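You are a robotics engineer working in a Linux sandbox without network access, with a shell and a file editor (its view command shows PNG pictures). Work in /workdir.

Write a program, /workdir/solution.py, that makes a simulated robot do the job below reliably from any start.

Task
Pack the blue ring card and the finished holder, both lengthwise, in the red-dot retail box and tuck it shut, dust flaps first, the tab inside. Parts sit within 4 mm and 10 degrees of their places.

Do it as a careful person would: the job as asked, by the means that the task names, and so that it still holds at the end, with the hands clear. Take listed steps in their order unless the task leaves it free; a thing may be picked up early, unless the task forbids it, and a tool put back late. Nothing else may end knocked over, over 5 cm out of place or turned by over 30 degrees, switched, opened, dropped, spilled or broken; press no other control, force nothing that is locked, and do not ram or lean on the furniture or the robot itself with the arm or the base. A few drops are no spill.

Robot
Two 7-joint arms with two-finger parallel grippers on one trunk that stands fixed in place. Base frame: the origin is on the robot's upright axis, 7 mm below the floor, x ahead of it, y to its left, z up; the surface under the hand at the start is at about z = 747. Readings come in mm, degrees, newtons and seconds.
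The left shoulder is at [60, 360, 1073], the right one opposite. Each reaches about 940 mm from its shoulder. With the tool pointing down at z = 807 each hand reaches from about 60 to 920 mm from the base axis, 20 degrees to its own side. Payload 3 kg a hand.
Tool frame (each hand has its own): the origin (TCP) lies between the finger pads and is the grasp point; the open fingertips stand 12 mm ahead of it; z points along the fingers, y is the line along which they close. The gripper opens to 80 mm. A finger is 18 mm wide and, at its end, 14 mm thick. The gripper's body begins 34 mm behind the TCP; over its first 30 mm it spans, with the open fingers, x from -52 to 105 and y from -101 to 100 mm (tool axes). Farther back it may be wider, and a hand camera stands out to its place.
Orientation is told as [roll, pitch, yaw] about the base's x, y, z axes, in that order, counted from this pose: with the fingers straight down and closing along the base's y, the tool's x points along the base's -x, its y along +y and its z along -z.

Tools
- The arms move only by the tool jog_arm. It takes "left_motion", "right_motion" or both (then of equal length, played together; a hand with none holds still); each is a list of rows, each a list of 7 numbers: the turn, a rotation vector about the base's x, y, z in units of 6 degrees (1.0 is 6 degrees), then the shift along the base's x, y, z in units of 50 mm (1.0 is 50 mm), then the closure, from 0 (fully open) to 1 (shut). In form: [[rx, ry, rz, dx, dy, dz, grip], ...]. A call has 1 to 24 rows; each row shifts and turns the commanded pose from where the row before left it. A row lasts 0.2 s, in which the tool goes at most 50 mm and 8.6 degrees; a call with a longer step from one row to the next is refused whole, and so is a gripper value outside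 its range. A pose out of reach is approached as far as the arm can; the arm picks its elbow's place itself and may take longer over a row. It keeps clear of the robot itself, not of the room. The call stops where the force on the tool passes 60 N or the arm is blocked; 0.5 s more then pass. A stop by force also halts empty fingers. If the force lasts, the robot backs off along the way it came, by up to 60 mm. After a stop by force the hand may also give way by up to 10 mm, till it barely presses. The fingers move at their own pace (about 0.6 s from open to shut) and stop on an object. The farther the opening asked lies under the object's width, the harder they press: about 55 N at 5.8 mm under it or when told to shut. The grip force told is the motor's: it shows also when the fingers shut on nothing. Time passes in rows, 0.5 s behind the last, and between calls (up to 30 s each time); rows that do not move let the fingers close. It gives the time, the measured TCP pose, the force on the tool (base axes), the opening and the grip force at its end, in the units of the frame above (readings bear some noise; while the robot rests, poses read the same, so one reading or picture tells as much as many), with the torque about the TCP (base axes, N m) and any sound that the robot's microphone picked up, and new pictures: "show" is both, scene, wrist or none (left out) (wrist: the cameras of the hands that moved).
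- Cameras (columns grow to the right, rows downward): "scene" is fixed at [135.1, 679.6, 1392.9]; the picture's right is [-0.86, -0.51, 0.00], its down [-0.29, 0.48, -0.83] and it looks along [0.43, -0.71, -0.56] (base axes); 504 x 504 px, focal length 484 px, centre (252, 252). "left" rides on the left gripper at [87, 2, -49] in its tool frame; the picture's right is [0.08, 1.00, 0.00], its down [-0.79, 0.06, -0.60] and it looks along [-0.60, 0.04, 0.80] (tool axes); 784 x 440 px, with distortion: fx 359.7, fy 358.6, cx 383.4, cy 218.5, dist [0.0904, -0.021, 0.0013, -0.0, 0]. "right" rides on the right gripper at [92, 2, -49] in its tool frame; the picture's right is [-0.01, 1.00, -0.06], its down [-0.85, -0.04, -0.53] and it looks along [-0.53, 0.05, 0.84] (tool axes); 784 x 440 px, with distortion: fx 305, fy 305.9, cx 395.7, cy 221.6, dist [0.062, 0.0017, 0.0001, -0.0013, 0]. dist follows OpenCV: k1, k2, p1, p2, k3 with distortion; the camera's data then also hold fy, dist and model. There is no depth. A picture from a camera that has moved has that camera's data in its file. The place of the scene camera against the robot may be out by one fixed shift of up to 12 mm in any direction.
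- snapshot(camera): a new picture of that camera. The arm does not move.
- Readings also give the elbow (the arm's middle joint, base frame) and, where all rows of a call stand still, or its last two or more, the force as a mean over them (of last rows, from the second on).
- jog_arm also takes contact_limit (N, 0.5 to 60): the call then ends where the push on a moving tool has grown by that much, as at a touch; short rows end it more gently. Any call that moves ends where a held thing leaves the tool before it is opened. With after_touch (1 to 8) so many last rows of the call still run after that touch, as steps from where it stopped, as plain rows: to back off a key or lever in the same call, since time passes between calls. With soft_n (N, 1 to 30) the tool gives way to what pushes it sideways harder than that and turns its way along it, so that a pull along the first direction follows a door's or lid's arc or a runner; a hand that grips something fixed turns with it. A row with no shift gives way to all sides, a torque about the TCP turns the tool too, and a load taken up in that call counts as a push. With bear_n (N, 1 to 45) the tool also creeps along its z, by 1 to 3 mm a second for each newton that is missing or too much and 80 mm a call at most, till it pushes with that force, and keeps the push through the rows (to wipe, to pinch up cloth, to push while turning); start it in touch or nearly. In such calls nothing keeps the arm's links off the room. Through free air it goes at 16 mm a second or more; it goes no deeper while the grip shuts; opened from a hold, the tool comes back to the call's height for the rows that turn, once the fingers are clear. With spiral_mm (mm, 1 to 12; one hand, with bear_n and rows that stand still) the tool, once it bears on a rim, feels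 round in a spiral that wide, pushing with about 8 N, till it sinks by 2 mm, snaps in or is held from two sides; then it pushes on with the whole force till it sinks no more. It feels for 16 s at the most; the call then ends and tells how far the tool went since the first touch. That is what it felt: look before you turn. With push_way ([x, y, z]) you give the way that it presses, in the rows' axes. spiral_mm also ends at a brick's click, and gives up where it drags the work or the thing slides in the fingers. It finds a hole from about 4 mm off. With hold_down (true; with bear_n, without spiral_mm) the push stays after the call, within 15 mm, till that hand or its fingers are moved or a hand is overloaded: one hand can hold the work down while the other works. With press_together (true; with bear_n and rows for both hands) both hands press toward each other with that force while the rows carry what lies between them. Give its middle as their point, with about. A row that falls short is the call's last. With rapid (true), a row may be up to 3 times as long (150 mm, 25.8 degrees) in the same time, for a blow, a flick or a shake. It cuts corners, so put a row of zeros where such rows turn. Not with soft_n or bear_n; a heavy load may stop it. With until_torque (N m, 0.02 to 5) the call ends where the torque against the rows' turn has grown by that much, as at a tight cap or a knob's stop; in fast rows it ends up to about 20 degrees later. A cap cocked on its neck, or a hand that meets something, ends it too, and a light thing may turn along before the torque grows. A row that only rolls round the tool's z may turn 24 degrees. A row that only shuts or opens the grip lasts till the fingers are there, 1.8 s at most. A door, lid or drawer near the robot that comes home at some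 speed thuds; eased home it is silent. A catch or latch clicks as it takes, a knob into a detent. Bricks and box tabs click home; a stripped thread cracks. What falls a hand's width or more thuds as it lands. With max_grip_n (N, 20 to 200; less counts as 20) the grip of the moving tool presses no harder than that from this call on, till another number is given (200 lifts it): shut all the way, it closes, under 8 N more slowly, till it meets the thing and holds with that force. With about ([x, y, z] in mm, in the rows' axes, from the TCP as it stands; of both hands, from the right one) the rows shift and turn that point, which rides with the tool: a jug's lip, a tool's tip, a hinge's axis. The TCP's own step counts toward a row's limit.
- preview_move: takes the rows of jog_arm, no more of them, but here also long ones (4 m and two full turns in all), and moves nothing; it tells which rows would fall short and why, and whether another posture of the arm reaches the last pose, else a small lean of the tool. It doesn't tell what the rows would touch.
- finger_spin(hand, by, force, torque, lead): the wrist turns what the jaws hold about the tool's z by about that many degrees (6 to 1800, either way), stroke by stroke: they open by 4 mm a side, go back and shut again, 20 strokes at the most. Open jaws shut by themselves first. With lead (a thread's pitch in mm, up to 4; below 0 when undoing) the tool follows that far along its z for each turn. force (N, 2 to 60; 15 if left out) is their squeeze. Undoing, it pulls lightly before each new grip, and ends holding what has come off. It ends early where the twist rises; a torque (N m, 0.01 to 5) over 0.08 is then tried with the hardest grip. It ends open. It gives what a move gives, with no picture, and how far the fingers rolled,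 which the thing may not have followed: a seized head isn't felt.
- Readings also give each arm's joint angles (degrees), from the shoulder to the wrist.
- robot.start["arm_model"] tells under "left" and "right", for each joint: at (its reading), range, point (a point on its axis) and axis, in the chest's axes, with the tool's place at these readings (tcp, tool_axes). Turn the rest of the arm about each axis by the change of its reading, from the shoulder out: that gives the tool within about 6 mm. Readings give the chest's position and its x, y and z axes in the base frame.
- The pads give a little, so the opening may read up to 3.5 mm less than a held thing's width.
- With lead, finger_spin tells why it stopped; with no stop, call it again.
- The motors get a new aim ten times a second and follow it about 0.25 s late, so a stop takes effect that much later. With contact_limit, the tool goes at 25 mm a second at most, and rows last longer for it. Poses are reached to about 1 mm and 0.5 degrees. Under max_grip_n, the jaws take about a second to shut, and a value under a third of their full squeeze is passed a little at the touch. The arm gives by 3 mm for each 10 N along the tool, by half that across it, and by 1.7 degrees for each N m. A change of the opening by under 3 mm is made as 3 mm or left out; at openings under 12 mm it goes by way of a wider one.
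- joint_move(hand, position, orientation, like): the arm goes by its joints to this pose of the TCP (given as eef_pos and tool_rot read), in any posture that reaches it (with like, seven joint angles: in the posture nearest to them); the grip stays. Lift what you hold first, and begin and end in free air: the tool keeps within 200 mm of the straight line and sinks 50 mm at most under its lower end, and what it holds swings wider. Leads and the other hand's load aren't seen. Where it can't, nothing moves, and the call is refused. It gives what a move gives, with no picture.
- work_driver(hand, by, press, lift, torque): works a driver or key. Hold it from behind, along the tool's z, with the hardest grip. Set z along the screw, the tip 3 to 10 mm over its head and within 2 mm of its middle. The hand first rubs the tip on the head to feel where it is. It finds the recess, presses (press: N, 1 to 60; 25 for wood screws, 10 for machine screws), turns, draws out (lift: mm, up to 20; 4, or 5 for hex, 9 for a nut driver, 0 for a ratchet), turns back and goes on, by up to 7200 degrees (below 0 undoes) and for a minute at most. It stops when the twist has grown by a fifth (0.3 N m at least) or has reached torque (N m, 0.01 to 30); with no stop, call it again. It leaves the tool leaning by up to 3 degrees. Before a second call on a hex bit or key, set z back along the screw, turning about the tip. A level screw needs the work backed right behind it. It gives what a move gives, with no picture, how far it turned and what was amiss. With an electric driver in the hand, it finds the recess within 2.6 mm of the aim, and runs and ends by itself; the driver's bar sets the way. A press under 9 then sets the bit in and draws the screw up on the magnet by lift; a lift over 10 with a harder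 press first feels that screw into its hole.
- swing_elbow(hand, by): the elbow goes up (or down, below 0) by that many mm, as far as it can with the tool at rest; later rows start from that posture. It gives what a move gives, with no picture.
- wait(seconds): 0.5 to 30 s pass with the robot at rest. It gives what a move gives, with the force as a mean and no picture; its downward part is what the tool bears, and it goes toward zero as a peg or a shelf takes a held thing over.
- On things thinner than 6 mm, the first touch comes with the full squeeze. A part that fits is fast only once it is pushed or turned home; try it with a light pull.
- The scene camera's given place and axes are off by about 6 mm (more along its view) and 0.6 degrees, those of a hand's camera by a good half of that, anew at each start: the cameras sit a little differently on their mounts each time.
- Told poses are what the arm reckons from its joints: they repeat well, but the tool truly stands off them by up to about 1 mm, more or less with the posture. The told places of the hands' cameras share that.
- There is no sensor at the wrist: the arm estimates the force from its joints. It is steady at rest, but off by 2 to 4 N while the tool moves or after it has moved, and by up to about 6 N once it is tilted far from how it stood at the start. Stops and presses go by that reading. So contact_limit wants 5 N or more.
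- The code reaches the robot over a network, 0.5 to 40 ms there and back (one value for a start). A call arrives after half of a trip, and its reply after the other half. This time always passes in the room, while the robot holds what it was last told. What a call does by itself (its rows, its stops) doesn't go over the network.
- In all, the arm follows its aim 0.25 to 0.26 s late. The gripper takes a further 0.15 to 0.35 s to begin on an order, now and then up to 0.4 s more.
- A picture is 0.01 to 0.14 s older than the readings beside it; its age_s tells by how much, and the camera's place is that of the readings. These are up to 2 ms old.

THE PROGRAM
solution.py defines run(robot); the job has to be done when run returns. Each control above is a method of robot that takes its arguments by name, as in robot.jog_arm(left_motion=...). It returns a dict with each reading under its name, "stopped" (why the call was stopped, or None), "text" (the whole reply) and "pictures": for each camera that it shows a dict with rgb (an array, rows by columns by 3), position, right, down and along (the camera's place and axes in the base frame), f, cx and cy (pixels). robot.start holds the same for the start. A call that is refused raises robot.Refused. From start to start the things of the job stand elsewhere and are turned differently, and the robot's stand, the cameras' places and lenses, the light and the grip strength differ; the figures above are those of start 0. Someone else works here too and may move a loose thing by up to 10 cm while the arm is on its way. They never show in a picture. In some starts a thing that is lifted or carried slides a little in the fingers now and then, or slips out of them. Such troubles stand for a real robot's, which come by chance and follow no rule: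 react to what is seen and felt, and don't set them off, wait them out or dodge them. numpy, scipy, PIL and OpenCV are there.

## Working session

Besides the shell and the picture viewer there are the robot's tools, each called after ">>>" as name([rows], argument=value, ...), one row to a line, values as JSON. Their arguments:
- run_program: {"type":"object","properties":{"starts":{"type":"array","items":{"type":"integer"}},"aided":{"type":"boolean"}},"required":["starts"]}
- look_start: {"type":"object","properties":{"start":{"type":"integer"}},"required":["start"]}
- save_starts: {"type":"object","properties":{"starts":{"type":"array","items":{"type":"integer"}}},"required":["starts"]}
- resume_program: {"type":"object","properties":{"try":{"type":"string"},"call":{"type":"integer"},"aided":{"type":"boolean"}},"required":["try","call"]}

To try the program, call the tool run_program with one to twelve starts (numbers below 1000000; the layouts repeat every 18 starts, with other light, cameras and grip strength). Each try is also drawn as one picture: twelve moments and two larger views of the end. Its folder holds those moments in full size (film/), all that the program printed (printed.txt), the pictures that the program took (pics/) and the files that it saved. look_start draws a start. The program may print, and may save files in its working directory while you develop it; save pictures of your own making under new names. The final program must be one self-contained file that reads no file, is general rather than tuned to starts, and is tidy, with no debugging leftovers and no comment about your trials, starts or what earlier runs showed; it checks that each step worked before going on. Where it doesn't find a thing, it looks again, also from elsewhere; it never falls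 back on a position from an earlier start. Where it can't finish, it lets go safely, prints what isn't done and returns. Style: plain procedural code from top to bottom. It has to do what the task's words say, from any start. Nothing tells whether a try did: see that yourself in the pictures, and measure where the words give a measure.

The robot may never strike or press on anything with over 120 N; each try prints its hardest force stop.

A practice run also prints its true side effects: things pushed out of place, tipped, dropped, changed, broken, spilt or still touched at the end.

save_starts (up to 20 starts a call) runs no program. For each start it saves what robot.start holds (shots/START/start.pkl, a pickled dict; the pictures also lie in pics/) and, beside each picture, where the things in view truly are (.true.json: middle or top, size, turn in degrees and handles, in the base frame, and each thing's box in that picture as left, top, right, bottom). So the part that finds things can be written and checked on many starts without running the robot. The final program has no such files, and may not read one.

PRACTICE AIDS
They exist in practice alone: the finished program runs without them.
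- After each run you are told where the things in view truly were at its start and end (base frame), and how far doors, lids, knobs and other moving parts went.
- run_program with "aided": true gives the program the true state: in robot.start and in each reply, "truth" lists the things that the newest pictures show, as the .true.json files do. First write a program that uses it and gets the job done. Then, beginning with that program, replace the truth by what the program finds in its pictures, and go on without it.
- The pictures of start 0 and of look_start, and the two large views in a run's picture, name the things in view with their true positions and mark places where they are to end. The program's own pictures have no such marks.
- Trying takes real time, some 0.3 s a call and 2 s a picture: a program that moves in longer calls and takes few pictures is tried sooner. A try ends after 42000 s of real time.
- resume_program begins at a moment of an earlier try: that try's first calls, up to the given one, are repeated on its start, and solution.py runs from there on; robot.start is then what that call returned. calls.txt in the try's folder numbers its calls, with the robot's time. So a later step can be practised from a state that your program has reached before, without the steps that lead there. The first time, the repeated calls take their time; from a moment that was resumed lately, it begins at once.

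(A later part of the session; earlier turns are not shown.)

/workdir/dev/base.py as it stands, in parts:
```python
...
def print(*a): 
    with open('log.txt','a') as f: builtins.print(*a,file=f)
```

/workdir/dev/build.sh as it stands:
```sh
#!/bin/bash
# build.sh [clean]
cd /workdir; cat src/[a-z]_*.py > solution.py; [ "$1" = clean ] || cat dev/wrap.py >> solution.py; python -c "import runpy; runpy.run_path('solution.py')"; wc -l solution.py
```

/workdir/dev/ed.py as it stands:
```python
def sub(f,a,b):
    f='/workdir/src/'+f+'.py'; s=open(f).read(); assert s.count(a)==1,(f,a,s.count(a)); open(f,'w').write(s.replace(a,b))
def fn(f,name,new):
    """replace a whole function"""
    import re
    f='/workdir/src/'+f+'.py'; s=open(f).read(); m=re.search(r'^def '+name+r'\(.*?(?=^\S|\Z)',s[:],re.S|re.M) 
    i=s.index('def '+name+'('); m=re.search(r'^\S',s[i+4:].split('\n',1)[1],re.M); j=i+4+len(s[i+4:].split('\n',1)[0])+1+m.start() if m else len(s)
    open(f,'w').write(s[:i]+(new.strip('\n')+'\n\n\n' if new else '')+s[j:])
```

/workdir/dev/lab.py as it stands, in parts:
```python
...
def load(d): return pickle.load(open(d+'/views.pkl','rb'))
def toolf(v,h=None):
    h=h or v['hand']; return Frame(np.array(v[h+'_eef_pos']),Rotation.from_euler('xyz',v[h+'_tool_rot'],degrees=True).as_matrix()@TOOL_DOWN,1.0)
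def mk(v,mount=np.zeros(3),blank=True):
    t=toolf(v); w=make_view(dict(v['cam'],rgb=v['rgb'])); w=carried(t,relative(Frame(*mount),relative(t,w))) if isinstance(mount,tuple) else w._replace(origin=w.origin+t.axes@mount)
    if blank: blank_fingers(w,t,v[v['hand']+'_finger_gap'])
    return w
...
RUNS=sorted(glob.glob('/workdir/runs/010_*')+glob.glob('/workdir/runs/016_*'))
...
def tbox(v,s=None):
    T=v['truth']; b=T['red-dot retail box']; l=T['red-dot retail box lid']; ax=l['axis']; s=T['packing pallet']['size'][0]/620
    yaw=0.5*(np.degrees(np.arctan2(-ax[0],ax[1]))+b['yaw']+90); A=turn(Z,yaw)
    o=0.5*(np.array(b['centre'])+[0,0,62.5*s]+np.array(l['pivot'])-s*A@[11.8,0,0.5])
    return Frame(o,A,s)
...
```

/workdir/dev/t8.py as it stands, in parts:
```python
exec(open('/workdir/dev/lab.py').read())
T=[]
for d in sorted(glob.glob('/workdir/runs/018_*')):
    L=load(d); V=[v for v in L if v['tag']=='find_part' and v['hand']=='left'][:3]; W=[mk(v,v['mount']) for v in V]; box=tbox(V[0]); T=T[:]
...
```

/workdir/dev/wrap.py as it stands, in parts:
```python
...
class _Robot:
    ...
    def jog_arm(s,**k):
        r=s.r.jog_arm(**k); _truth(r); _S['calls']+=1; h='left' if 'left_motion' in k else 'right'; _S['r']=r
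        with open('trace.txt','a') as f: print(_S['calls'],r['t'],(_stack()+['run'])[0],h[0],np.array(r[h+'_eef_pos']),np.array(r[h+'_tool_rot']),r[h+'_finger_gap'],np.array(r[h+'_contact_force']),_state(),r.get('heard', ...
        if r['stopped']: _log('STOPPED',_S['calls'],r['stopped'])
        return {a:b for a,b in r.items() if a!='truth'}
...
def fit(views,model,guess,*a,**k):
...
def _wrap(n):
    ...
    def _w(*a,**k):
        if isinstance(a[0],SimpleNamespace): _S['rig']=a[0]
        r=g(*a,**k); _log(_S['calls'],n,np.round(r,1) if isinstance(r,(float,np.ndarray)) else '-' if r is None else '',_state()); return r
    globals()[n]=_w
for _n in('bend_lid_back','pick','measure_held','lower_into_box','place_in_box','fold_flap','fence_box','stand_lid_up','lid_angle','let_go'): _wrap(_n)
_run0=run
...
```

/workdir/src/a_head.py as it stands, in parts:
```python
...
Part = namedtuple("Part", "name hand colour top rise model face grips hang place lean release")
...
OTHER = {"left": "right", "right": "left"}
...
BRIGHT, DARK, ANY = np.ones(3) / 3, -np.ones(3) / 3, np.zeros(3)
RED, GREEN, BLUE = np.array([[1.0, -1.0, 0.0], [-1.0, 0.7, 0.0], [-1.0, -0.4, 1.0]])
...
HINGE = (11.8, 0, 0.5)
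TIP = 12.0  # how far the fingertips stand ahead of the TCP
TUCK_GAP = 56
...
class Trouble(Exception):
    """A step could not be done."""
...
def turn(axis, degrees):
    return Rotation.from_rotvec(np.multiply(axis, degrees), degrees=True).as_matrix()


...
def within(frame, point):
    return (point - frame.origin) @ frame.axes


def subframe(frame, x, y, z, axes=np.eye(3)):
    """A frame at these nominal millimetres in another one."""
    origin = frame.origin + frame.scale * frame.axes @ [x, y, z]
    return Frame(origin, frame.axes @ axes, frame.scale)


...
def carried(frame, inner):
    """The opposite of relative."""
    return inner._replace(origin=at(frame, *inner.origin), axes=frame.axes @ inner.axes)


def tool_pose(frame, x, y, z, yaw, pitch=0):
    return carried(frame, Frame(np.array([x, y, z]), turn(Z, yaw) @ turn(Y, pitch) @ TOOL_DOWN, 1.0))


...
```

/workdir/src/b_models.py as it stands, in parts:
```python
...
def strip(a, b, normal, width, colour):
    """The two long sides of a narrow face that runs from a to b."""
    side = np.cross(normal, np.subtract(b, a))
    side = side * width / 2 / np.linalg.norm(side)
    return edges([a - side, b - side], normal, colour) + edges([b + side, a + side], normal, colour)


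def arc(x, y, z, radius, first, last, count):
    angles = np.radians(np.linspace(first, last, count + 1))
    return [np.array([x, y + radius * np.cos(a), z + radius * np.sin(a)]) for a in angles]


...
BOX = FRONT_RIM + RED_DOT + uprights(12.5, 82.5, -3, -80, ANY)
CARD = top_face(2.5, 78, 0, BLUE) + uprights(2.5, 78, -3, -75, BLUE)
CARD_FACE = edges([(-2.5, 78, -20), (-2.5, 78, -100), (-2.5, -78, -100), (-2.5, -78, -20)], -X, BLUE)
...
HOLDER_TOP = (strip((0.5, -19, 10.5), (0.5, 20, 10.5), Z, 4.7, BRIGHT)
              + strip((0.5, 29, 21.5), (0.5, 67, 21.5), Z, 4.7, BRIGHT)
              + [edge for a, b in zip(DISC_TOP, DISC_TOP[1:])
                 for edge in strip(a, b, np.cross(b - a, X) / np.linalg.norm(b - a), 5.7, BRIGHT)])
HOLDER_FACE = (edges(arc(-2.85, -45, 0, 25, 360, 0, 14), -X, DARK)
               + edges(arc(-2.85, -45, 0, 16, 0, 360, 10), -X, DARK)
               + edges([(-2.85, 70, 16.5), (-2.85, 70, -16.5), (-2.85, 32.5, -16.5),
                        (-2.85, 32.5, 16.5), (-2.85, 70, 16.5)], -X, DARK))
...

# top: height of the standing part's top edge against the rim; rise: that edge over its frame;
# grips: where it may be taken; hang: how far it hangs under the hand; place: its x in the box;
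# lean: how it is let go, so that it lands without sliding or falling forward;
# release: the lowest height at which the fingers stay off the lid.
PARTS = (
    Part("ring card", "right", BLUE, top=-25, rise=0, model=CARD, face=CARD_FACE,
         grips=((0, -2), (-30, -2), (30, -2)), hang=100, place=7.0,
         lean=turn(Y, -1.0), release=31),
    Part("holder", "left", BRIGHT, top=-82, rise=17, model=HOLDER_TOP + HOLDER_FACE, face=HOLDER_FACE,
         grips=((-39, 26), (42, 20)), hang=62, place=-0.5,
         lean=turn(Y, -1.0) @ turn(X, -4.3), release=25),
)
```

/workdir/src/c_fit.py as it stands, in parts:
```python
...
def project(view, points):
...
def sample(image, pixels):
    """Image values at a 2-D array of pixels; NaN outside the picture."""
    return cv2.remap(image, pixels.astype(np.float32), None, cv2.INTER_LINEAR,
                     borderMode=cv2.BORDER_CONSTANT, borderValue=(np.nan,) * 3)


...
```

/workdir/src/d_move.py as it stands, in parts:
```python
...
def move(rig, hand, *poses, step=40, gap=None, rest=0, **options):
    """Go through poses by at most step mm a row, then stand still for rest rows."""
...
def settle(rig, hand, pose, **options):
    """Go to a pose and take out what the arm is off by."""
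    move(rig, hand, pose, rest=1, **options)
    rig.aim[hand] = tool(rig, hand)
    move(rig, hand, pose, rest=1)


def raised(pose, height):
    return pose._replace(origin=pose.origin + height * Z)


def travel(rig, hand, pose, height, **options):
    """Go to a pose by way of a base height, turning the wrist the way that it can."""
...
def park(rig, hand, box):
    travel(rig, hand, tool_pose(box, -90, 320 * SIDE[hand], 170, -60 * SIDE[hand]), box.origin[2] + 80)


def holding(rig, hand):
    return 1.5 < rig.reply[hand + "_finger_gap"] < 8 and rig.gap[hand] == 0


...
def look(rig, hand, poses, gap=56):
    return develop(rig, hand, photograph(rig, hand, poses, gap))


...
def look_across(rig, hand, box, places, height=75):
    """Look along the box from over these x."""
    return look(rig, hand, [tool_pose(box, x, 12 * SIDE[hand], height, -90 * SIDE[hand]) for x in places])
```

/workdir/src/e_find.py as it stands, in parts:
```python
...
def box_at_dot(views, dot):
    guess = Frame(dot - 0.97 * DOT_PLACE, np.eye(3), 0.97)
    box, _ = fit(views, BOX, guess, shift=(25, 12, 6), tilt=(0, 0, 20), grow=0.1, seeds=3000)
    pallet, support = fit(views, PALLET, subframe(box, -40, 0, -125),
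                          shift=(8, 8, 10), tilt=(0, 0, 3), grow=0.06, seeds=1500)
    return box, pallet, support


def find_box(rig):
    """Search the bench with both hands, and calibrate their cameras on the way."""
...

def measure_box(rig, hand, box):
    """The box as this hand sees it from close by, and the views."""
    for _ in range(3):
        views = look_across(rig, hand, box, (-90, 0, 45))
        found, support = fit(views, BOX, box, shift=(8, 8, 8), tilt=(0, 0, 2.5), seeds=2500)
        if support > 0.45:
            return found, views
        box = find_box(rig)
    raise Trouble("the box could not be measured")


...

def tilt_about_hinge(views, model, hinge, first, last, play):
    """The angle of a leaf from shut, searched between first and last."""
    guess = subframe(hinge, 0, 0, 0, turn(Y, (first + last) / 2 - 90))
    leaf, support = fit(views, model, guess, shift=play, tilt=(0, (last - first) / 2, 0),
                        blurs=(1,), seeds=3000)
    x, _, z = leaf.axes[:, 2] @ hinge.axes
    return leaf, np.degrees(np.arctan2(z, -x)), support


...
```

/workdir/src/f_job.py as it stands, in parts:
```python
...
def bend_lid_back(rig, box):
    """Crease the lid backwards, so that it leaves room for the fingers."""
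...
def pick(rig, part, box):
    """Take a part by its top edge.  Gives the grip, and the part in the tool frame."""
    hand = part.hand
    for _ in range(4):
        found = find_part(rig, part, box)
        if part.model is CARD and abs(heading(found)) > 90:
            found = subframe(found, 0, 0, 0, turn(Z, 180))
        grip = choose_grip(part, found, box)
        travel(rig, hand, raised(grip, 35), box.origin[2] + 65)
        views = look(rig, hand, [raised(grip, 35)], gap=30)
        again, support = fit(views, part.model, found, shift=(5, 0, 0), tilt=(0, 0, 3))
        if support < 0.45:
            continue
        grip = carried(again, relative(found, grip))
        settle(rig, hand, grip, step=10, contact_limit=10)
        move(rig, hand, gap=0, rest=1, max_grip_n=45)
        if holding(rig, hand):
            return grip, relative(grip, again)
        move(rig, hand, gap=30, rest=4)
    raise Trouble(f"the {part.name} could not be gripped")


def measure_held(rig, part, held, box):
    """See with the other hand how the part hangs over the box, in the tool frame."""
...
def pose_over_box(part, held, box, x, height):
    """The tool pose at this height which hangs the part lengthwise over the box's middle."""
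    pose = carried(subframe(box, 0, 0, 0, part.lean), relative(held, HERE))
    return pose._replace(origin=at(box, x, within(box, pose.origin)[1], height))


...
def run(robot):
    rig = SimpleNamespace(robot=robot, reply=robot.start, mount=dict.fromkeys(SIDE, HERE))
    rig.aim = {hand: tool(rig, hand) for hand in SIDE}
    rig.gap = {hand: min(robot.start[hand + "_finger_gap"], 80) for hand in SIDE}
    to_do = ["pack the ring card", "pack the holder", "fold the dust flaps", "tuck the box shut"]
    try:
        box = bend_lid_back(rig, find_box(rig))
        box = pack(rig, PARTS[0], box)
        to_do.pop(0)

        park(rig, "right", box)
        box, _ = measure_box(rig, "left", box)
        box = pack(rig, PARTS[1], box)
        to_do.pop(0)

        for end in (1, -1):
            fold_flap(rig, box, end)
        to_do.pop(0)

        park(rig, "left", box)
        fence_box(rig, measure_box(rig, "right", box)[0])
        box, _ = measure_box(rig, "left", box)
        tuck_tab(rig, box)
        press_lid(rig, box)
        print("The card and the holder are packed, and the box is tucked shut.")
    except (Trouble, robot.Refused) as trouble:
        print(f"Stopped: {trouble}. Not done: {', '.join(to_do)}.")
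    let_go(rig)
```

```bash
cd /workdir && python - <<'E'
exec(open('/workdir/dev/ed.py').read())
fn('f_job','lower_into_box','''
def stand_card_up(rig, part, held, box, card_x, hover):
    """Drag a card that leans on the front wall upright, with the hanging holder's disc."""
    disc = subframe(carried(pose_over_box(part, held, box, 0, 0), held), 0, -45, 0)
    touch = (28 + CARD_TOP) * box.scale - within(box, disc.origin)[2]
    start = max(card_x, -6.5 * box.scale)
    end = min(start + 7 - card_x, 7 * box.scale)
    for depth in (1.5, 2.5, 3.5):
        path = [pose_over_box(part, held, box, x, touch + z) for x, z in
                ((0, 30), (0, 6), (start, 4), (start, -depth), (end, -depth), (end, 4), (0, 6))]
        move(rig, part.hand, *path[:2], step=12)
        move(rig, part.hand, *path[2:], step=1.5)
        view, = look(rig, part.hand, [pose_over_box(part, held, box, -5, hover)], gap=0)
        card_x = card_in_box(view, box)
        if card_x is not None and card_x > 2:
            return card_x
    raise Trouble("the ring card does not stand up in the box")


def lower_into_box(rig, part, held, box, card_x):
    hand, x, hover = part.hand, part.place * box.scale, part.hang + 34
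    move(rig, hand, raised(rig.aim[hand], 40), step=15)
    travel(rig, hand, pose_over_box(part, held, box, x - 2, hover), box.origin[2] + hover + 15, step=30)
    held = measure_held(rig, part, held, box)
    if card_x is not None:
        if card_x < 2:
            card_x = stand_card_up(rig, part, held, box, card_x, hover)
            held = measure_held(rig, part, held, box)
        x = np.clip(card_x - 7.5, -2, x)
    move(rig, hand, pose_over_box(part, held, box, x - 2, hover),
         pose_over_box(part, held, box, x - 2, part.release + 15), step=12)
    settle(rig, hand, pose_over_box(part, held, box, x, part.release), step=8)
    if not holding(rig, hand):
        raise Trouble(f"the {part.name} slipped out of the fingers")
    move(rig, hand, gap=12.5, rest=7)
    move(rig, hand, raised(rig.aim[hand], 45), step=15)
''')
fn('f_job','place_in_box','')
sub('e_find','def tilt_about_hinge','''def card_in_box(view, box):
    """Where the card's top edge lies across the box; None if it isn't inside."""
    found, support = fit([view], strip((0, -50, 0), (0, 50, 0), Z, 5, BLUE), subframe(box, 0, 0, CARD_TOP),
                         shift=(9.5, 0, 0), tilt=(0, 0, 3), blurs=(2, 1))
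    return within(box, found.origin)[0] if support > 0.4 else None


def holder_in_box(view, box):
    """Whether the holder's shiny, uneven top edge shows in the box."""
    found, support = fit([view], HOLDER_TOP, subframe(box, 0, 0, -97, turn(X, -3.3)),
                         shift=(9, 5, 0), tilt=(0, 0, 3), blurs=(2, 1))
    ridge = np.array(arc(0, -45, 0, 27.5, 25, 120, 30))
    shine = sample(view.levels[1], project(view, found.origin + found.scale * ridge[None] @ found.axes.T))
    shine = shine @ BRIGHT
    return support > 0.3 and np.nanstd(shine) > 0.08 * np.nanmean(shine)


def tilt_about_hinge''')
fn('f_job','pack','''
def pack(rig, part, box, views):
    """Put a part into the box, which its hand has just measured in these views."""
    for _ in range(3):
        card_x = None if part is RING_CARD else card_in_box(views[1], box)
        grip, held = pick(rig, part, box)
        try:
            lower_into_box(rig, part, held, box, card_x)
        except Trouble as trouble:
            print(f"Trying again: {trouble}.")
            if holding(rig, part.hand):
                travel(rig, part.hand, raised(grip, 30), box.origin[2] + part.hang + 50, step=25)
                move(rig, part.hand, grip, step=5)
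            move(rig, part.hand, gap=14, rest=5)
        park(rig, OTHER[part.hand], box)
        box, views = measure_box(rig, part.hand, box)
        if card_in_box(views[1], box) is not None and (part is RING_CARD or holder_in_box(views[1], box)):
            return box
    raise Trouble(f"the {part.name} is not in the box")
''')
sub('f_job','''            return box
        path = [tool_pose(box, x, 0, z, 90)''','''            return box, views
        path = [tool_pose(box, x, 0, z, 90)''')
sub('f_job','''        box = bend_lid_back(rig, find_box(rig))
        box = pack(rig, PARTS[0], box)''','''        box, views = bend_lid_back(rig, find_box(rig))
        box = pack(rig, RING_CARD, box, views)''')
sub('f_job','''        box, _ = measure_box(rig, "left", box)
        box = pack(rig, PARTS[1], box)''','''        box, views = measure_box(rig, "left", box)
        box = pack(rig, HOLDER, box, views)''')
sub('f_job','if part.model is CARD and','if part is RING_CARD and')
s=open('src/b_models.py').read(); s=s[:s.index('# top: height')]+'''# top: height of the standing part's top edge against the rim; rise: that edge over its frame;
# grips: where it may be taken; hang: how far it hangs under the hand; place: its x in the box;
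# lean: how it is let go, so that it lands without sliding along the box;
# release: the lowest height at which the fingers stay off the lid.
RING_CARD = Part("ring card", "right", BLUE, top=-25, rise=0, model=CARD, face=CARD_FACE,
                 grips=((0, -2), (-30, -2), (30, -2)), hang=100, place=6.8, lean=0, release=31)
HOLDER = Part("holder", "left", BRIGHT, top=-79, rise=19, model=HOLDER_TOP + HOLDER_FACE, face=HOLDER_FACE,
              grips=((-39, 26), (42, 20)), hang=60, place=-0.7, lean=-4.5, release=25)


'''; open('src/b_models.py','w').write(s)
sub('f_job','subframe(box, 0, 0, 0, part.lean)','subframe(box, 0, 0, 0, turn(X, part.lean))')
sub('a_head','TIP = 12.0','CARD_TOP = -22.5  # the packed card\'s top edge against the rim\nTIP = 12.0')
E
sed -i "s/'place_in_box'/'card_in_box','holder_in_box','stand_card_up'/; s/np.round(r,1) if isinstance(r,(float,np.ndarray))/r if isinstance(r,(bool,np.bool_)) else np.round(r,1) if isinstance(r,(float,np.ndarray))/" dev/wrap.py
python - <<'E'
exec(open('/workdir/dev/lab.py').read())
def ev(w,box):
    box,_=fit([w],BOX,box,shift=(3,3,0),tilt=(0,0,1))
    found, support = fit([w], HOLDER_TOP, subframe(box, 0, 0, -97, turn(X, -3.3)), shift=(9, 5, 0), tilt=(0, 0, 3), blurs=(2, 1))
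    ridge = np.array(arc(0, -45, 0, 27.5, 25, 120, 30))
    shine = sample(w.levels[1], project(w, found.origin + found.scale * ridge[None] @ found.axes.T))@BRIGHT
    print(f"{support:.2f} {np.nanstd(shine)/np.nanmean(shine):.2f}",within(box,found.origin).round(1),card_in_box(w,box),(shine[0,::3]*100).astype(int))
for d in sorted(glob.glob('/workdir/runs/018_*')):
    for v in [v for v in load(d) if v['tag']=='measure_box' and v['hand']=='left'][1::3][:2]: ev(mk(v,v['mount']),tbox(v))
for d in RUNS:
    L=load(d); V,W=views(d,L,'box2'); i=np.argmin([abs(within(tbox(v),toolf(v).origin)[0]) for v in V]); ev(W[i],tbox(V[i]))
E
```

```text
0.77 0.19 [  6.4  -2.6 -94.3] -7.990518397001434 [57 64 70 73 77 83 50 49 51 47 46]
0.93 0.53 [  8.2  -0.2 -94.5] -7.2110475143874275 [ 32  40  51  85 150 146  77  56  50  49  51]
0.68 0.11 [  2.    5.  -90.9] 8.138047775788612 [60 59 60 62 65 67 69 69 52 50 48]
0.65 0.16 [  1.    5.  -90.9] 7.984470936968068 [65 66 68 69 67 65 64 62 43 45 45]
0.64 0.14 [ -1.    5.  -96.2] 7.34252720426087 [71 72 75 77 78 79 82 84 54 55 55]
0.55 0.13 [ -1.8   5.  -96.2] 7.362282599938382 [65 65 65 68 71 72 74 74 54 50 50]
1.00 0.45 [ -1.4  -2.6 -95.3] 6.426003682846947 [ 52  62  82 130 184 184 129  85  72  66  66]
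0.86 0.56 [ -0.6   5.  -92. ] 6.68323495823799 [ 46  58  81 145 216 142  74  61  57  53  56]
0.98 0.52 [ -0.4  -1.9 -90.2] 7.307956281621726 [ 64  78 119 213 239 172  95  76  69  71  70]
0.99 0.48 [  0.1  -1.5 -96.8] 6.657116258411803 [ 53  65  84 134 213 208 131  88  78  72  72]
0.89 0.52 [ -0.1  -0.1 -92. ] 6.443798809725029 [ 47  53  69 122 186 170  97  66  59  51  52]
0.99 0.48 [ -0.4  -0.4 -95.9] 6.922046982884105 [ 55  60  76 127 199 198 128  83  77  67  65]
0.86 0.51 [ -3.6   5.  -91.8] 5.507604454836518 [ 54  54  66 104 182 188 113  72  62  58  57]
0.98 0.46 [ -1.6  -2.3 -91.9] 6.982922551711574 [ 76  90 111 179 217 155  91  74  69  65  60]
0.74 0.25 [ -5.7  -1.7 -96.6] 5.590991959804081 [35 41 49 67 80 67 48 43 43 45 47]
0.98 0.57 [  7.2   0.7 -91.4] -7.9860803416566855 [ 44  53  75 132 223 199 109  74  62  56  58]
```

```bash
cd /workdir && python - <<'E'
exec(open('/workdir/dev/ed.py').read())
fn('e_find','holder_in_box','''
def holder_in_box(view, box):
    """Whether the holder's top edge shows in the box, with the gleam on its disc."""
    found, support = fit([view], HOLDER_TOP, subframe(box, 0, 0, -97, turn(X, -3.3)),
                         shift=(9, 5, 0), tilt=(0, 0, 3), blurs=(2, 1))
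    rim = found.origin + found.scale * np.array([arc(0, -45, 0, 27.5, 25, 120, 30)]) @ found.axes.T
    shine = sample(view.levels[1], project(view, rim))[0] @ BRIGHT
    return support > 0.4 and shine.max() > 1.3 * max(shine[0], shine[-1])


def is_packed(rig, part, box, view):
    """Whether the part shows in the box, in this view or from a little to either side."""
    def shows(view):
        return card_in_box(view, box) is not None if part is RING_CARD else holder_in_box(view, box)

    return shows(view) or any(map(shows, look_across(rig, part.hand, box, (-8, 8))))
''')
sub('f_job','if card_in_box(views[1], box) is not None and (part is RING_CARD or holder_in_box(views[1], box)):','if is_packed(rig, part, box, views[1]):')
E
cat > dev/sum.sh <<'E'
#!/bin/bash
# sum.sh run-prefix : key lines of each log
for d in /workdir/runs/$1_*; do echo "== ${d##*/}"; grep -E "^[0-9]+ (lower_into_box|stand_card_up|stand_lid_up|lid_angle|let_go)|STOPPED|REACH" $d/log.txt | sed -E 's/ y-?1(79|80) / /; s/ \| holder -?[0-9]{2,3}\.[0-9],[^|]*//' | cut -c1-150; done
E
chmod +x dev/sum.sh
sed -i "s/        if r\['stopped'\]: _log/        if 'out of reach' in r['text']: _log('REACH',_S['calls'],_stack()[:2],[v for a,v in r.items() if 'reach' in a])\n&/" dev/wrap.py
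dev/build.sh
```

```text
875 solution.py
```

>>> run_program(starts=[29,30,31,32,33,34], aided=true)

```text
start 29: the program ran to its end; ended at 298 s after 221 calls; force stops 0; side effects: none; picture: runs/022_start29/film.png
truly, at the start (base frame, mm): ring card middle [492.0, -160.0, 807.0], turned 91.0 degrees; finished holder middle [475.0, 210.0, 785.0], turned 36.0 degrees; red-dot retail box right dust flap middle [585.0, -44.0, 885.0], turned to 92.0 degrees (shut 0.0, open 90.0); red-dot retail box tuck tab middle [597.0, 32.0, 904.0], turned to 20.0 degrees (shut 90.0, open 22.0); red-dot retail box lid middle [596.0, 32.0, 888.0], turned to 100.0 degrees (shut 0.0, open 110.0); red-dot retail box left dust flap middle [583.0, 109.0, 885.0], turned to 92.0 degrees (shut 0.0, open 90.0); red-dot retail box middle [583.0, 32.0, 819.0], turned -89.0 degrees; green-sealed box middle [649.0, 450.0, 816.0], turned -98.0 degrees; red-sealed box middle [706.0, 440.0, 816.0], turned -98.0 degrees; packing pallet middle [546.0, 32.0, 774.0], turned -89.0 degrees; blue-sealed box middle [764.0, 434.0, 816.0], turned -98.0 degrees; retail box leaflet middle [875.0, 32.0, 882.0], turned -80.0 degrees
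truly, at the end (base frame, mm): red-dot retail box right dust flap middle [584.0, -36.0, 877.0], turned to 0.8 degrees (shut 0.0, open 90.0); red-dot retail box lid middle [584.0, 32.0, 878.0], turned to -0.0 degrees (shut 0.0, open 110.0); red-dot retail box tuck tab middle [573.0, 32.0, 872.0], turned to 87.7 degrees (shut 90.0, open 22.0); red-dot retail box middle [583.0, 32.0, 819.0], turned -90.0 degrees; packing pallet middle [546.0, 32.0, 774.0], turned -89.0 degrees; retail box leaflet middle [875.0, 32.0, 882.0], turned -80.0 degrees
truly, parts that move: red-dot retail box right dust flap turns from 0 (shut) to 90 (open) degrees: 92 at the start, -0 to 93.2 on the way, 0.8 at the end; red-dot retail box tuck tab turns from 90 (shut) to 22 (open) degrees: 20 at the start, -0 to 120 on the way, 87.7 at the end; red-dot retail box lid turns from 0 (shut) to 110 (open) degrees: 100 at the start, -0 to 175 on the way, -0 at the end; red-dot retail box left dust flap turns from 0 (shut) to 90 (open) degrees: 92 at the start, 0 to 92 on the way, 0.8 at the end
The card and the holder are packed, and the box is tucked shut.

start 30: the program ran to its end; ended at 108 s after 81 calls; force stops 0; side effects: none; picture: runs/022_start30/film.png
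truly, at the start (base frame, mm): ring card middle [394.0, -194.0, 792.0], turned 92.0 degrees; finished holder middle [395.0, 196.0, 768.0], turned 162.0 degrees; red-dot retail box right dust flap middle [489.0, -69.0, 875.0], turned to 92.0 degrees (shut 0.0, open 90.0); red-dot retail box tuck tab middle [499.0, 13.0, 895.0], turned to 20.0 degrees (shut 90.0, open 22.0); red-dot retail box lid middle [499.0, 13.0, 878.0], turned to 100.0 degrees (shut 0.0, open 110.0); red-dot retail box left dust flap middle [483.0, 93.0, 875.0], turned to 92.0 degrees (shut 0.0, open 90.0); red-dot retail box middle [485.0, 12.0, 805.0], turned -88.0 degrees; green-sealed box middle [559.0, 448.0, 798.0], turned -91.0 degrees; red-sealed box middle [617.0, 445.0, 798.0], turned -91.0 degrees; packing pallet middle [446.0, 11.0, 757.0], turned -88.0 degrees; blue-sealed box middle [675.0, 446.0, 798.0], turned -91.0 degrees; retail box leaflet middle [753.0, 39.0, 864.0], turned -92.0 degrees; orange-sealed box middle [733.0, 442.0, 798.0], turned -91.0 degrees; ribbed foam stand middle [646.0, 446.0, 748.0], turned -91.0 degrees
truly, at the end (base frame, mm): ring card middle [484.0, 11.0, 795.0], turned 92.0 degrees; finished holder middle [395.0, 196.0, 768.0], turned 162.0 degrees; red-dot retail box tuck tab middle [517.0, 13.0, 887.0], turned to 11.3 degrees (shut 90.0, open 22.0); red-dot retail box lid middle [504.0, 13.0, 874.0], turned to 138.7 degrees (shut 0.0, open 110.0); red-dot retail box left dust flap middle [482.0, 93.0, 875.0], turned to 91.6 degrees (shut 0.0, open 90.0); red-dot retail box right dust flap middle [488.0, -69.0, 875.0], turned to 91.4 degrees (shut 0.0, open 90.0); red-dot retail box middle [485.0, 12.0, 805.0], turned -88.0 degrees; packing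 pallet middle [446.0, 11.0, 757.0], turned -88.0 degrees; retail box leaflet middle [753.0, 39.0, 864.0], turned -92.0 degrees; green-sealed box middle [559.0, 448.0, 798.0], turned -91.0 degrees; red-sealed box middle [617.0, 445.0, 798.0], turned -91.0 degrees
truly, parts that move: red-dot retail box right dust flap turns from 0 (shut) to 90 (open) degrees: 92 at the start, 91.4 to 92 on the way, 91.4 at the end; red-dot retail box tuck tab turns from 90 (shut) to 22 (open) degrees: 20 at the start, -0 to 20 on the way, 11.3 at the end; red-dot retail box lid turns from 0 (shut) to 110 (open) degrees: 100 at the start, 100 to 175 on the way, 138.7 at the end; red-dot retail box left dust flap turns from 0 (shut) to 90 (open) degrees: 92 at the start, 91.6 to 92 on the way, 91.6 at the end
Stopped: the left hand can't reach its place. Not done: pack the ring card, pack the holder, fold the dust flaps, tuck the box shut.
The left hand could not draw back: the left hand can't reach its place

start 31: the program ran to its end; ended at 159 s after 131 calls; force stops 0; side effects: none; picture: runs/022_start31/film.png
truly, at the start (base frame, mm): ring card middle [514.0, -159.0, 793.0], turned 93.0 degrees; finished holder middle [473.0, 236.0, 770.0], turned -172.0 degrees; red-dot retail box right dust flap middle [603.0, -38.0, 872.0], turned to 92.0 degrees (shut 0.0, open 90.0); red-dot retail box left dust flap middle [595.0, 116.0, 872.0], turned to 92.0 degrees (shut 0.0, open 90.0); red-dot retail box tuck tab middle [612.0, 39.0, 891.0], turned to 20.0 degrees (shut 90.0, open 22.0); red-dot retail box lid middle [611.0, 39.0, 874.0], turned to 100.0 degrees (shut 0.0, open 110.0); red-dot retail box middle [599.0, 39.0, 805.0], turned -87.0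 degrees; green-sealed box middle [631.0, 544.0, 801.0], turned -102.0 degrees; red-sealed box middle [688.0, 530.0, 801.0], turned -102.0 degrees; packing pallet middle [561.0, 37.0, 759.0], turned -87.0 degrees; blue-sealed box middle [745.0, 520.0, 801.0], turned -102.0 degrees; orange-sealed box middle [801.0, 506.0, 801.0], turned -102.0 degrees; ribbed foam stand middle [716.0, 526.0, 751.0], turned -102.0 degrees; retail box leaflet middle [892.0, 47.0, 867.0], turned -83.0 degrees
truly, at the end (base frame, mm): ring card middle [514.0, -159.0, 793.0], turned 93.0 degrees; finished holder middle [473.0, 236.0, 770.0], turned -172.0 degrees
truly, parts that move: red-dot retail box right dust flap turns from 0 (shut) to 90 (open) degrees: 92 at the start, 92 to 92 on the way, 92 at the end; red-dot retail box left dust flap turns from 0 (shut) to 90 (open) degrees: 92 at the start, 92 to 92 on the way, 92 at the end; red-dot retail box tuck tab turns from 90 (shut) to 22 (open) degrees: 20 at the start, 20 to 20 on the way, 20 at the end; red-dot retail box lid turns from 0 (shut) to 110 (open) degrees: 100 at the start, 100 to 100 on the way, 100 at the end
Stopped: the box could not be measured. Not done: pack the ring card, pack the holder, fold the dust flaps, tuck the box shut.

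start 32: the program ran to its end; ended at 108 s after 81 calls; force stops 0; side effects: none; picture: runs/022_start32/film.png
truly, at the start (base frame, mm): ring card middle [446.0, -104.0, 795.0], turned 95.0 degrees; finished holder middle [418.0, 283.0, 770.0], turned 154.0 degrees; red-dot retail box right dust flap middle [534.0, 26.0, 877.0], turned to 92.0 degrees (shut 0.0, open 90.0); red-dot retail box tuck tab middle [541.0, 107.0, 897.0], turned to 20.0 degrees (shut 90.0, open 22.0); red-dot retail box lid middle [540.0, 107.0, 880.0], turned to 100.0 degrees (shut 0.0, open 110.0); red-dot retail box left dust flap middle [520.0, 187.0, 877.0], turned to 92.0 degrees (shut 0.0, open 90.0); red-dot retail box middle [527.0, 106.0, 807.0], turned -85.0 degrees; packing pallet middle [487.0, 103.0, 759.0], turned -85.0 degrees; green-sealed box middle [606.0, 619.0, 800.0], turned -95.0 degrees; red-sealed box middle [664.0, 612.0, 800.0], turned -95.0 degrees; blue-sealed box middle [722.0, 610.0, 800.0], turned -95.0 degrees; retail box leaflet middle [785.0, 213.0, 866.0], turned -75.0 degrees; ribbed foam stand middle [693.0, 612.0, 750.0], turned -95.0 degrees; orange-sealed box middle [779.0, 603.0, 800.0], turned -95.0 degrees
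truly, at the end (base frame, mm): ring card middle [525.0, 103.0, 797.0], turned 94.0 degrees; finished holder middle [418.0, 283.0, 770.0], turned 154.0 degrees; red-dot retail box tuck tab middle [559.0, 108.0, 889.0], turned to 11.3 degrees (shut 90.0, open 22.0); red-dot retail box lid middle [546.0, 107.0, 876.0], turned to 139.1 degrees (shut 0.0, open 110.0); red-dot retail box left dust flap middle [521.0, 186.0, 877.0], turned to 91.6 degrees (shut 0.0, open 90.0); red-dot retail box right dust flap middle [533.0, 25.0, 877.0], turned to 91.6 degrees (shut 0.0, open 90.0); red-dot retail box middle [527.0, 106.0, 807.0], turned -86.0 degrees; packing pallet middle [487.0, 103.0, 759.0], turned -85.0 degrees; retail box leaflet middle [785.0, 213.0, 866.0], turned -75.0 degrees
truly, parts that move: red-dot retail box right dust flap turns from 0 (shut) to 90 (open) degrees: 92 at the start, 91.6 to 92 on the way, 91.6 at the end; red-dot retail box tuck tab turns from 90 (shut) to 22 (open) degrees: 20 at the start, -0 to 20 on the way, 11.3 at the end; red-dot retail box lid turns from 0 (shut) to 110 (open) degrees: 100 at the start, 100 to 175 on the way, 139.1 at the end; red-dot retail box left dust flap turns from 0 (shut) to 90 (open) degrees: 92 at the start, 91.6 to 92 on the way, 91.6 at the end
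Stopped: the left hand can't reach its place. Not done: pack the ring card, pack the holder, fold the dust flaps, tuck the box shut.
The left hand could not draw back: the left hand can't reach its place

start 33: the program ran to its end; ended at 527 s after 389 calls; force stops 0; side effects: none; picture: runs/022_start33/film.png
truly, at the start (base frame, mm): ring card middle [369.0, -146.0, 803.0], turned 89.0 degrees; finished holder middle [377.0, 232.0, 783.0], turned -91.0 degrees; orange-sealed box middle [687.0, 454.0, 812.0], turned -124.0 degrees; blue-sealed box middle [640.0, 488.0, 812.0], turned -124.0 degrees; red-sealed box middle [591.0, 519.0, 812.0], turned -124.0 degrees; red-dot retail box right dust flap middle [465.0, -33.0, 881.0], turned to 92.0 degrees (shut 0.0, open 90.0); green-sealed box middle [544.0, 553.0, 812.0], turned -124.0 degrees; red-dot retail box left dust flap middle [468.0, 120.0, 881.0], turned to 92.0 degrees (shut 0.0, open 90.0); red-dot retail box tuck tab middle [480.0, 43.0, 900.0], turned to 20.0 degrees (shut 90.0, open 22.0); ribbed foam stand middle [616.0, 504.0, 763.0], turned -124.0 degrees; red-dot retail box lid middle [479.0, 43.0, 884.0], turned to 100.0 degrees (shut 0.0, open 110.0); retail box leaflet middle [720.0, 114.0, 878.0], turned -92.0 degrees; red-dot retail box middle [466.0, 43.0, 815.0], turned -91.0 degrees; packing pallet middle [429.0, 44.0, 770.0], turned -91.0 degrees
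truly, at the end (base frame, mm): red-dot retail box right dust flap middle [466.0, -26.0, 878.0], turned to 37.6 degrees (shut 0.0, open 90.0); red-dot retail box tuck tab middle [465.0, 43.0, 897.0], turned to 20.8 degrees (shut 90.0, open 22.0); red-dot retail box lid middle [473.0, 43.0, 883.0], turned to 66.8 degrees (shut 0.0, open 110.0); red-dot retail box middle [466.0, 43.0, 815.0], turned -91.0 degrees; red-dot retail box left dust flap middle [468.0, 112.0, 878.0], turned to 37.6 degrees (shut 0.0, open 90.0); packing pallet middle [429.0, 44.0, 770.0], turned -91.0 degrees; retail box leaflet middle [720.0, 114.0, 878.0], turned -92.0 degrees
truly, parts that move: red-dot retail box right dust flap turns from 0 (shut) to 90 (open) degrees: 92 at the start, -0 to 92 on the way, 37.6 at the end; red-dot retail box left dust flap turns from 0 (shut) to 90 (open) degrees: 92 at the start, 0.6 to 92 on the way, 37.6 at the end; red-dot retail box tuck tab turns from 90 (shut) to 22 (open) degrees: 20 at the start, -0 to 125 on the way, 20.8 at the end; red-dot retail box lid turns from 0 (shut) to 110 (open) degrees: 100 at the start, 1.5 to 175 on the way, 66.8 at the end
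Stopped: the tab does not go inside. Not done: tuck the box shut.

start 34: the program ran to its end; ended at 350 s after 254 calls; force stops 0; side effects: none; picture: runs/022_start34/film.png
truly, at the start (base frame, mm): ring card middle [466.0, -146.0, 805.0], turned 92.0 degrees; finished holder middle [453.0, 222.0, 782.0], turned 180.0 degrees; red-dot retail box left dust flap middle [549.0, 130.0, 884.0], turned to 92.0 degrees (shut 0.0, open 90.0); red-dot retail box right dust flap middle [556.0, -25.0, 884.0], turned to 92.0 degrees (shut 0.0, open 90.0); red-dot retail box tuck tab middle [566.0, 53.0, 904.0], turned to 20.0 degrees (shut 90.0, open 22.0); red-dot retail box lid middle [565.0, 53.0, 887.0], turned to 100.0 degrees (shut 0.0, open 110.0); red-dot retail box middle [552.0, 52.0, 817.0], turned -88.0 degrees; packing pallet middle [514.0, 51.0, 771.0], turned -88.0 degrees; red-sealed box middle [704.0, 493.0, 812.0], turned -126.0 degrees; retail box leaflet middle [807.0, -7.0, 879.0], turned -93.0 degrees; green-sealed box middle [659.0, 529.0, 812.0], turned -126.0 degrees; blue-sealed box middle [752.0, 461.0, 812.0], turned -126.0 degrees; orange-sealed box middle [797.0, 425.0, 812.0], turned -126.0 degrees; ribbed foam stand middle [728.0, 478.0, 763.0], turned -126.0 degrees
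truly, at the end (base frame, mm): red-dot retail box right dust flap middle [555.0, -17.0, 876.0], turned to 0.8 degrees (shut 0.0, open 90.0); red-dot retail box lid middle [553.0, 52.0, 877.0], turned to -0.0 degrees (shut 0.0, open 110.0); red-dot retail box tuck tab middle [542.0, 52.0, 871.0], turned to 87.8 degrees (shut 90.0, open 22.0); red-dot retail box middle [552.0, 52.0, 817.0], turned -88.0 degrees; packing pallet middle [514.0, 51.0, 771.0], turned -88.0 degrees; retail box leaflet middle [807.0, -7.0, 879.0], turned -93.0 degrees
truly, parts that move: red-dot retail box left dust flap turns from 0 (shut) to 90 (open) degrees: 92 at the start, -0 to 92 on the way, 0.8 at the end; red-dot retail box right dust flap turns from 0 (shut) to 90 (open) degrees: 92 at the start, -0 to 92 on the way, 0.8 at the end; red-dot retail box tuck tab turns from 90 (shut) to 22 (open) degrees: 20 at the start, -0 to 116.9 on the way, 87.8 at the end; red-dot retail box lid turns from 0 (shut) to 110 (open) degrees: 100 at the start, -0 to 175 on the way, -0 at the end
Stopped: the lid does not stand upright. Not done: tuck the box shut.
```

```bash
cd /workdir; dev/sum.sh 022; cut -c1-130 runs/022_start31/log.txt | head -20
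```

```text
== 022_start29
76 lower_into_box - box t0 | card 7.0,-1.0,-9 t1 h-0| L92 R93 lid 138 tab 11
132 lower_into_box - box t0 | card 6.0,-1.0,-9 t0 h-0 | holder -0.0,-1.0,-32 t91 y1 h7 | L91 R93 lid 138 tab 12
195 stand_lid_up [ 8.3  0.  33.7] box t0 | card 6.0,-1.1,-9 t0 h-0 | holder -1.0,-2.0,-32 t91 y0 h7 | L42 R42 lid 90 tab 14
208 lid_angle 19.0 box t0 | card 7.0,-1.0,-9 t0 h-0 | holder 0.0,-1.0,-32 t91 y1 h7 | L12 R12 lid 21 tab 102
217 lid_angle 0.9 box t0 | card 7.0,-1.0,-9 t0 h-0 | holder 0.0,-1.0,-32 t91 y1 h7 | L1 R1 lid -0 tab 88
221 let_go - box t0 | card 7.0,-1.0,-9 t0 h-0 | holder 0.0,-1.0,-32 t91 y1 h7 | L1 R1 lid -0 tab 88
== 022_start30
76 lower_into_box - box t0 | card -1.0,-1.0,-10 t8 h-1| L92 R91 lid 139 tab 11
REACH 77 ['park', 'pack'] ['row 3 (row 3: joint 4 at its end (1 is at the shoulder); short by 32.0 mm and 3.0 degrees)']
REACH 79 ['let_go'] ['row 1 (row 1: joint 4 at its end (1 is at the shoulder); short by 8.0 mm and 0.0 degrees)']
81 let_go - box t0 | card -1.0,-1.0,-10 t8 h-1| L92 R91 lid 139 tab 11
== 022_start31
131 let_go - box t0 | card -95.0,-193.4,-12 t0 h-0| L92 R92 lid 100 tab 20
== 022_start32
76 lower_into_box - box t0 | card -2.2,-2.8,-10 t8 h0| L92 R92 lid 139 tab 11
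REACH 77 ['park', 'pack'] ['row 2 (row 2: joint 4 at its end (1 is at the shoulder); short by 40.0 mm and 4.0 degrees)']
REACH 79 ['let_go'] ['row 1 (row 1: joint 4 at its end (1 is at the shoulder); short by 10.0 mm and 0.0 degrees)']
81 let_go - box t0 | card -2.2,-2.8,-10 t8 h0| L92 R92 lid 139 tab 11
== 022_start33
REACH 69 ['measure_held', 'lower_into_box'] ['row 9 (row 9: joint 4 at its end (1 is at the shoulder); short by 5.0 mm and 2.0 degrees)']
76 lower_into_box - box t0 | card 8.0,-1.8,-9 t0 h-0| L91 R91 lid 139 tab 12
131 lower_into_box - box t0 | card 8.0,-1.8,-9 t0 h-0 | holder -0.0,1.0,-31 t91 y0 h7 | L91 R91 lid 139 tab 12
194 stand_lid_up [12.6  0.  32.9] box t0 | card 7.0,-1.9,-9 t0 h-0 | holder -1.0,1.0,-31 t90 y0 h7 | L43 R42 lid 101 tab 19
207 lid_angle - box t1 | card 6.0,-1.9,-9 t1 h-0 | holder -2.0,1.0,-31 t89 y-1 h8 | L42 R42 lid 67 tab 32
221 stand_lid_up [ 6.2  0.  32.6] box t0 | card 0.0,-2.0,-9 t9 h-1 | holder -4.0,0.9,-31 t97 y-1 h7 | L42 R42 lid 67 tab 26
234 lid_angle - box t0 | card 0.0,-2.0,-9 t10 h-1 | holder -4.0,0.9,-31 t97 y-1 h7 | L39 R39 lid 67 tab 26
276 stand_lid_up [ 6.3  0.  33. ] box t0 | card 0.0,-2.0,-9 t10 h-1 | holder -4.0,0.9,-31 t97 y-1 h7 | L39 R39 lid 66 tab 25
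289 lid_angle - box t0 | card -1.0,-2.0,-9 t10 h-1 | holder -4.0,0.9,-31 t98 y0 h7 | L38 R38 lid 66 tab 29
317 stand_lid_up [ 0.3  0.  30.8] box t0 | card 0.0,-2.0,-9 t9 h-1 | holder -4.0,0.9,-31 t97 y-1 h7 | L38 R38 lid 81 tab 26
330 lid_angle - box t1 | card 8.0,-1.8,-9 t1 h-0 | holder -0.0,1.0,-31 t89 y0 h7 | L38 R38 lid 67 tab 32
372 stand_lid_up [ 6.5  0.  33.2] box t0 | card 8.0,-1.8,-9 t0 h-0 | holder -0.0,1.0,-31 t90 y0 h7 | L39 R39 lid 65 tab 26
385 lid_angle - box t0 | card 8.0,-1.9,-9 t0 h-0 | holder -0.0,1.0,-32 t90 y0 h7 | L38 R38 lid 67 tab 21
389 let_go - box t0 | card 8.0,-1.9,-9 t0 h-0 | holder -0.0,1.0,-32 t90 y0 h7 | L38 R38 lid 67 tab 21
== 022_start34
76 lower_into_box - box t0 | card 7.0,-1.3,-9 t0 h0| L92 R91 lid 138 tab 11
132 lower_into_box - box t0 | card 7.0,-1.3,-9 t0 h0 | holder 0.0,0.0,-32 t91 y1 h8 | L91 R91 lid 138 tab 12
195 stand_lid_up [11.1 -0.  32. ] box t0 | card 6.9,-2.3,-9 t0 h0 | holder 0.0,0.0,-32 t91 y1 h8 | L42 R42 lid 93 tab 16
208 lid_angle - box t0 | card 6.9,-2.2,-9 t0 h0 | holder 0.0,0.0,-32 t91 y0 h8 | L7 R7 lid 13 tab 99
254 let_go - box t0 | card 6.9,-2.2,-9 t0 h0 | holder 0.0,0.0,-32 t90 y0 h8 | L1 R1 lid -0 tab 88
  20 mount_by_fingers<find_box 1.00 [0.7 4.9 1.3] [ 0.   0.  -0.5] 1.000 0.1s
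  20 mount_by_fingers<find_box 0.91 [-8.5  8.   0.8] [0. 0. 1.] 1.000 0.1s
  20 box_at_dot<find_box BOX 0.47 [-8.6  1.8  4.5] [0.  0.  2.1] s-0.2 0.7s
  20 box_at_dot<find_box PALLET 0.62 [ -41.2   -2.8 -116.6] [ 0.  0. -0.] s-0.4 0.8s
  20 mount_by_pallet<find_box PALLET 0.86 [ -40.1   -2.  -118.2] [-0.6  0.2 -0.2] s-0.1 0.3s
  20 mount_by_fingers<mount_by_pallet 1.00 [0.7 5.  1.3] [0.6 0.1 0.3] 1.000 0.1s
  20 mount_by_pallet<find_box PALLET 0.84 [ -47.1   -0.5 -113.5] [0.5 0.1 0.8] s0.5 0.4s
  20 mount_by_fingers<mount_by_pallet 0.64 [-20.3  14.4   8.6] [-0.5  0.1  1.1] 1.000 0.1s
  29 measure_box<bend_lid_back BOX 0.19 [-9.1 -0.1 -2.6] [0.  0.  0.7] s0.2 0.4s
  49 mount_by_fingers<find_box 1.00 [0.9 5.  1.2] [0.6 0.1 0.3] 1.000 0.1s
  49 mount_by_fingers<find_box 0.63 [-28.8  18.8  13.7] [-0.5  0.1  1.5] 1.000 0.1s
  49 box_at_dot<find_box BOX 0.40 [  6.4  -1.4 -10.5] [0.  0.  0.6] s2.7 0.8s
  49 box_at_dot<find_box PALLET 0.44 [ -34.8    2.4 -125.3] [0.  0.  0.2] s0.8 0.9s
  49 mount_by_pallet<find_box PALLET 0.83 [ -37.7    2.5 -118.3] [0.9 0.4 0.6] s-0.3 0.4s
  49 mount_by_fingers<mount_by_pallet 1.00 [0.9 4.8 1.2] [-0.3  0.6 -0.8] 1.000 0.1s
  49 mount_by_pallet<find_box PALLET 0.27 [ -42.8   -5.7 -130.4] [-1.5 -1.5 -1.1] s2.8 0.4s
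  49 mount_by_fingers<mount_by_pallet 0.65 [-35.9  22.8  17.1] [ 0.9 -1.4  1.1] 1.000 0.1s
  58 measure_box<bend_lid_back BOX 0.27 [  9.1  -2.7 -17.7] [0.  0.  0.6] s1.2 0.3s
  78 mount_by_fingers<find_box 1.00 [0.8 4.8 1.4] [-0.3  0.6 -0.9] 1.000 0.1s
  78 mount_by_fingers<find_box 0.74 [-47.8  28.8  24.2] [ 1.  -1.4 -0.4] 1.000 0.1s
```

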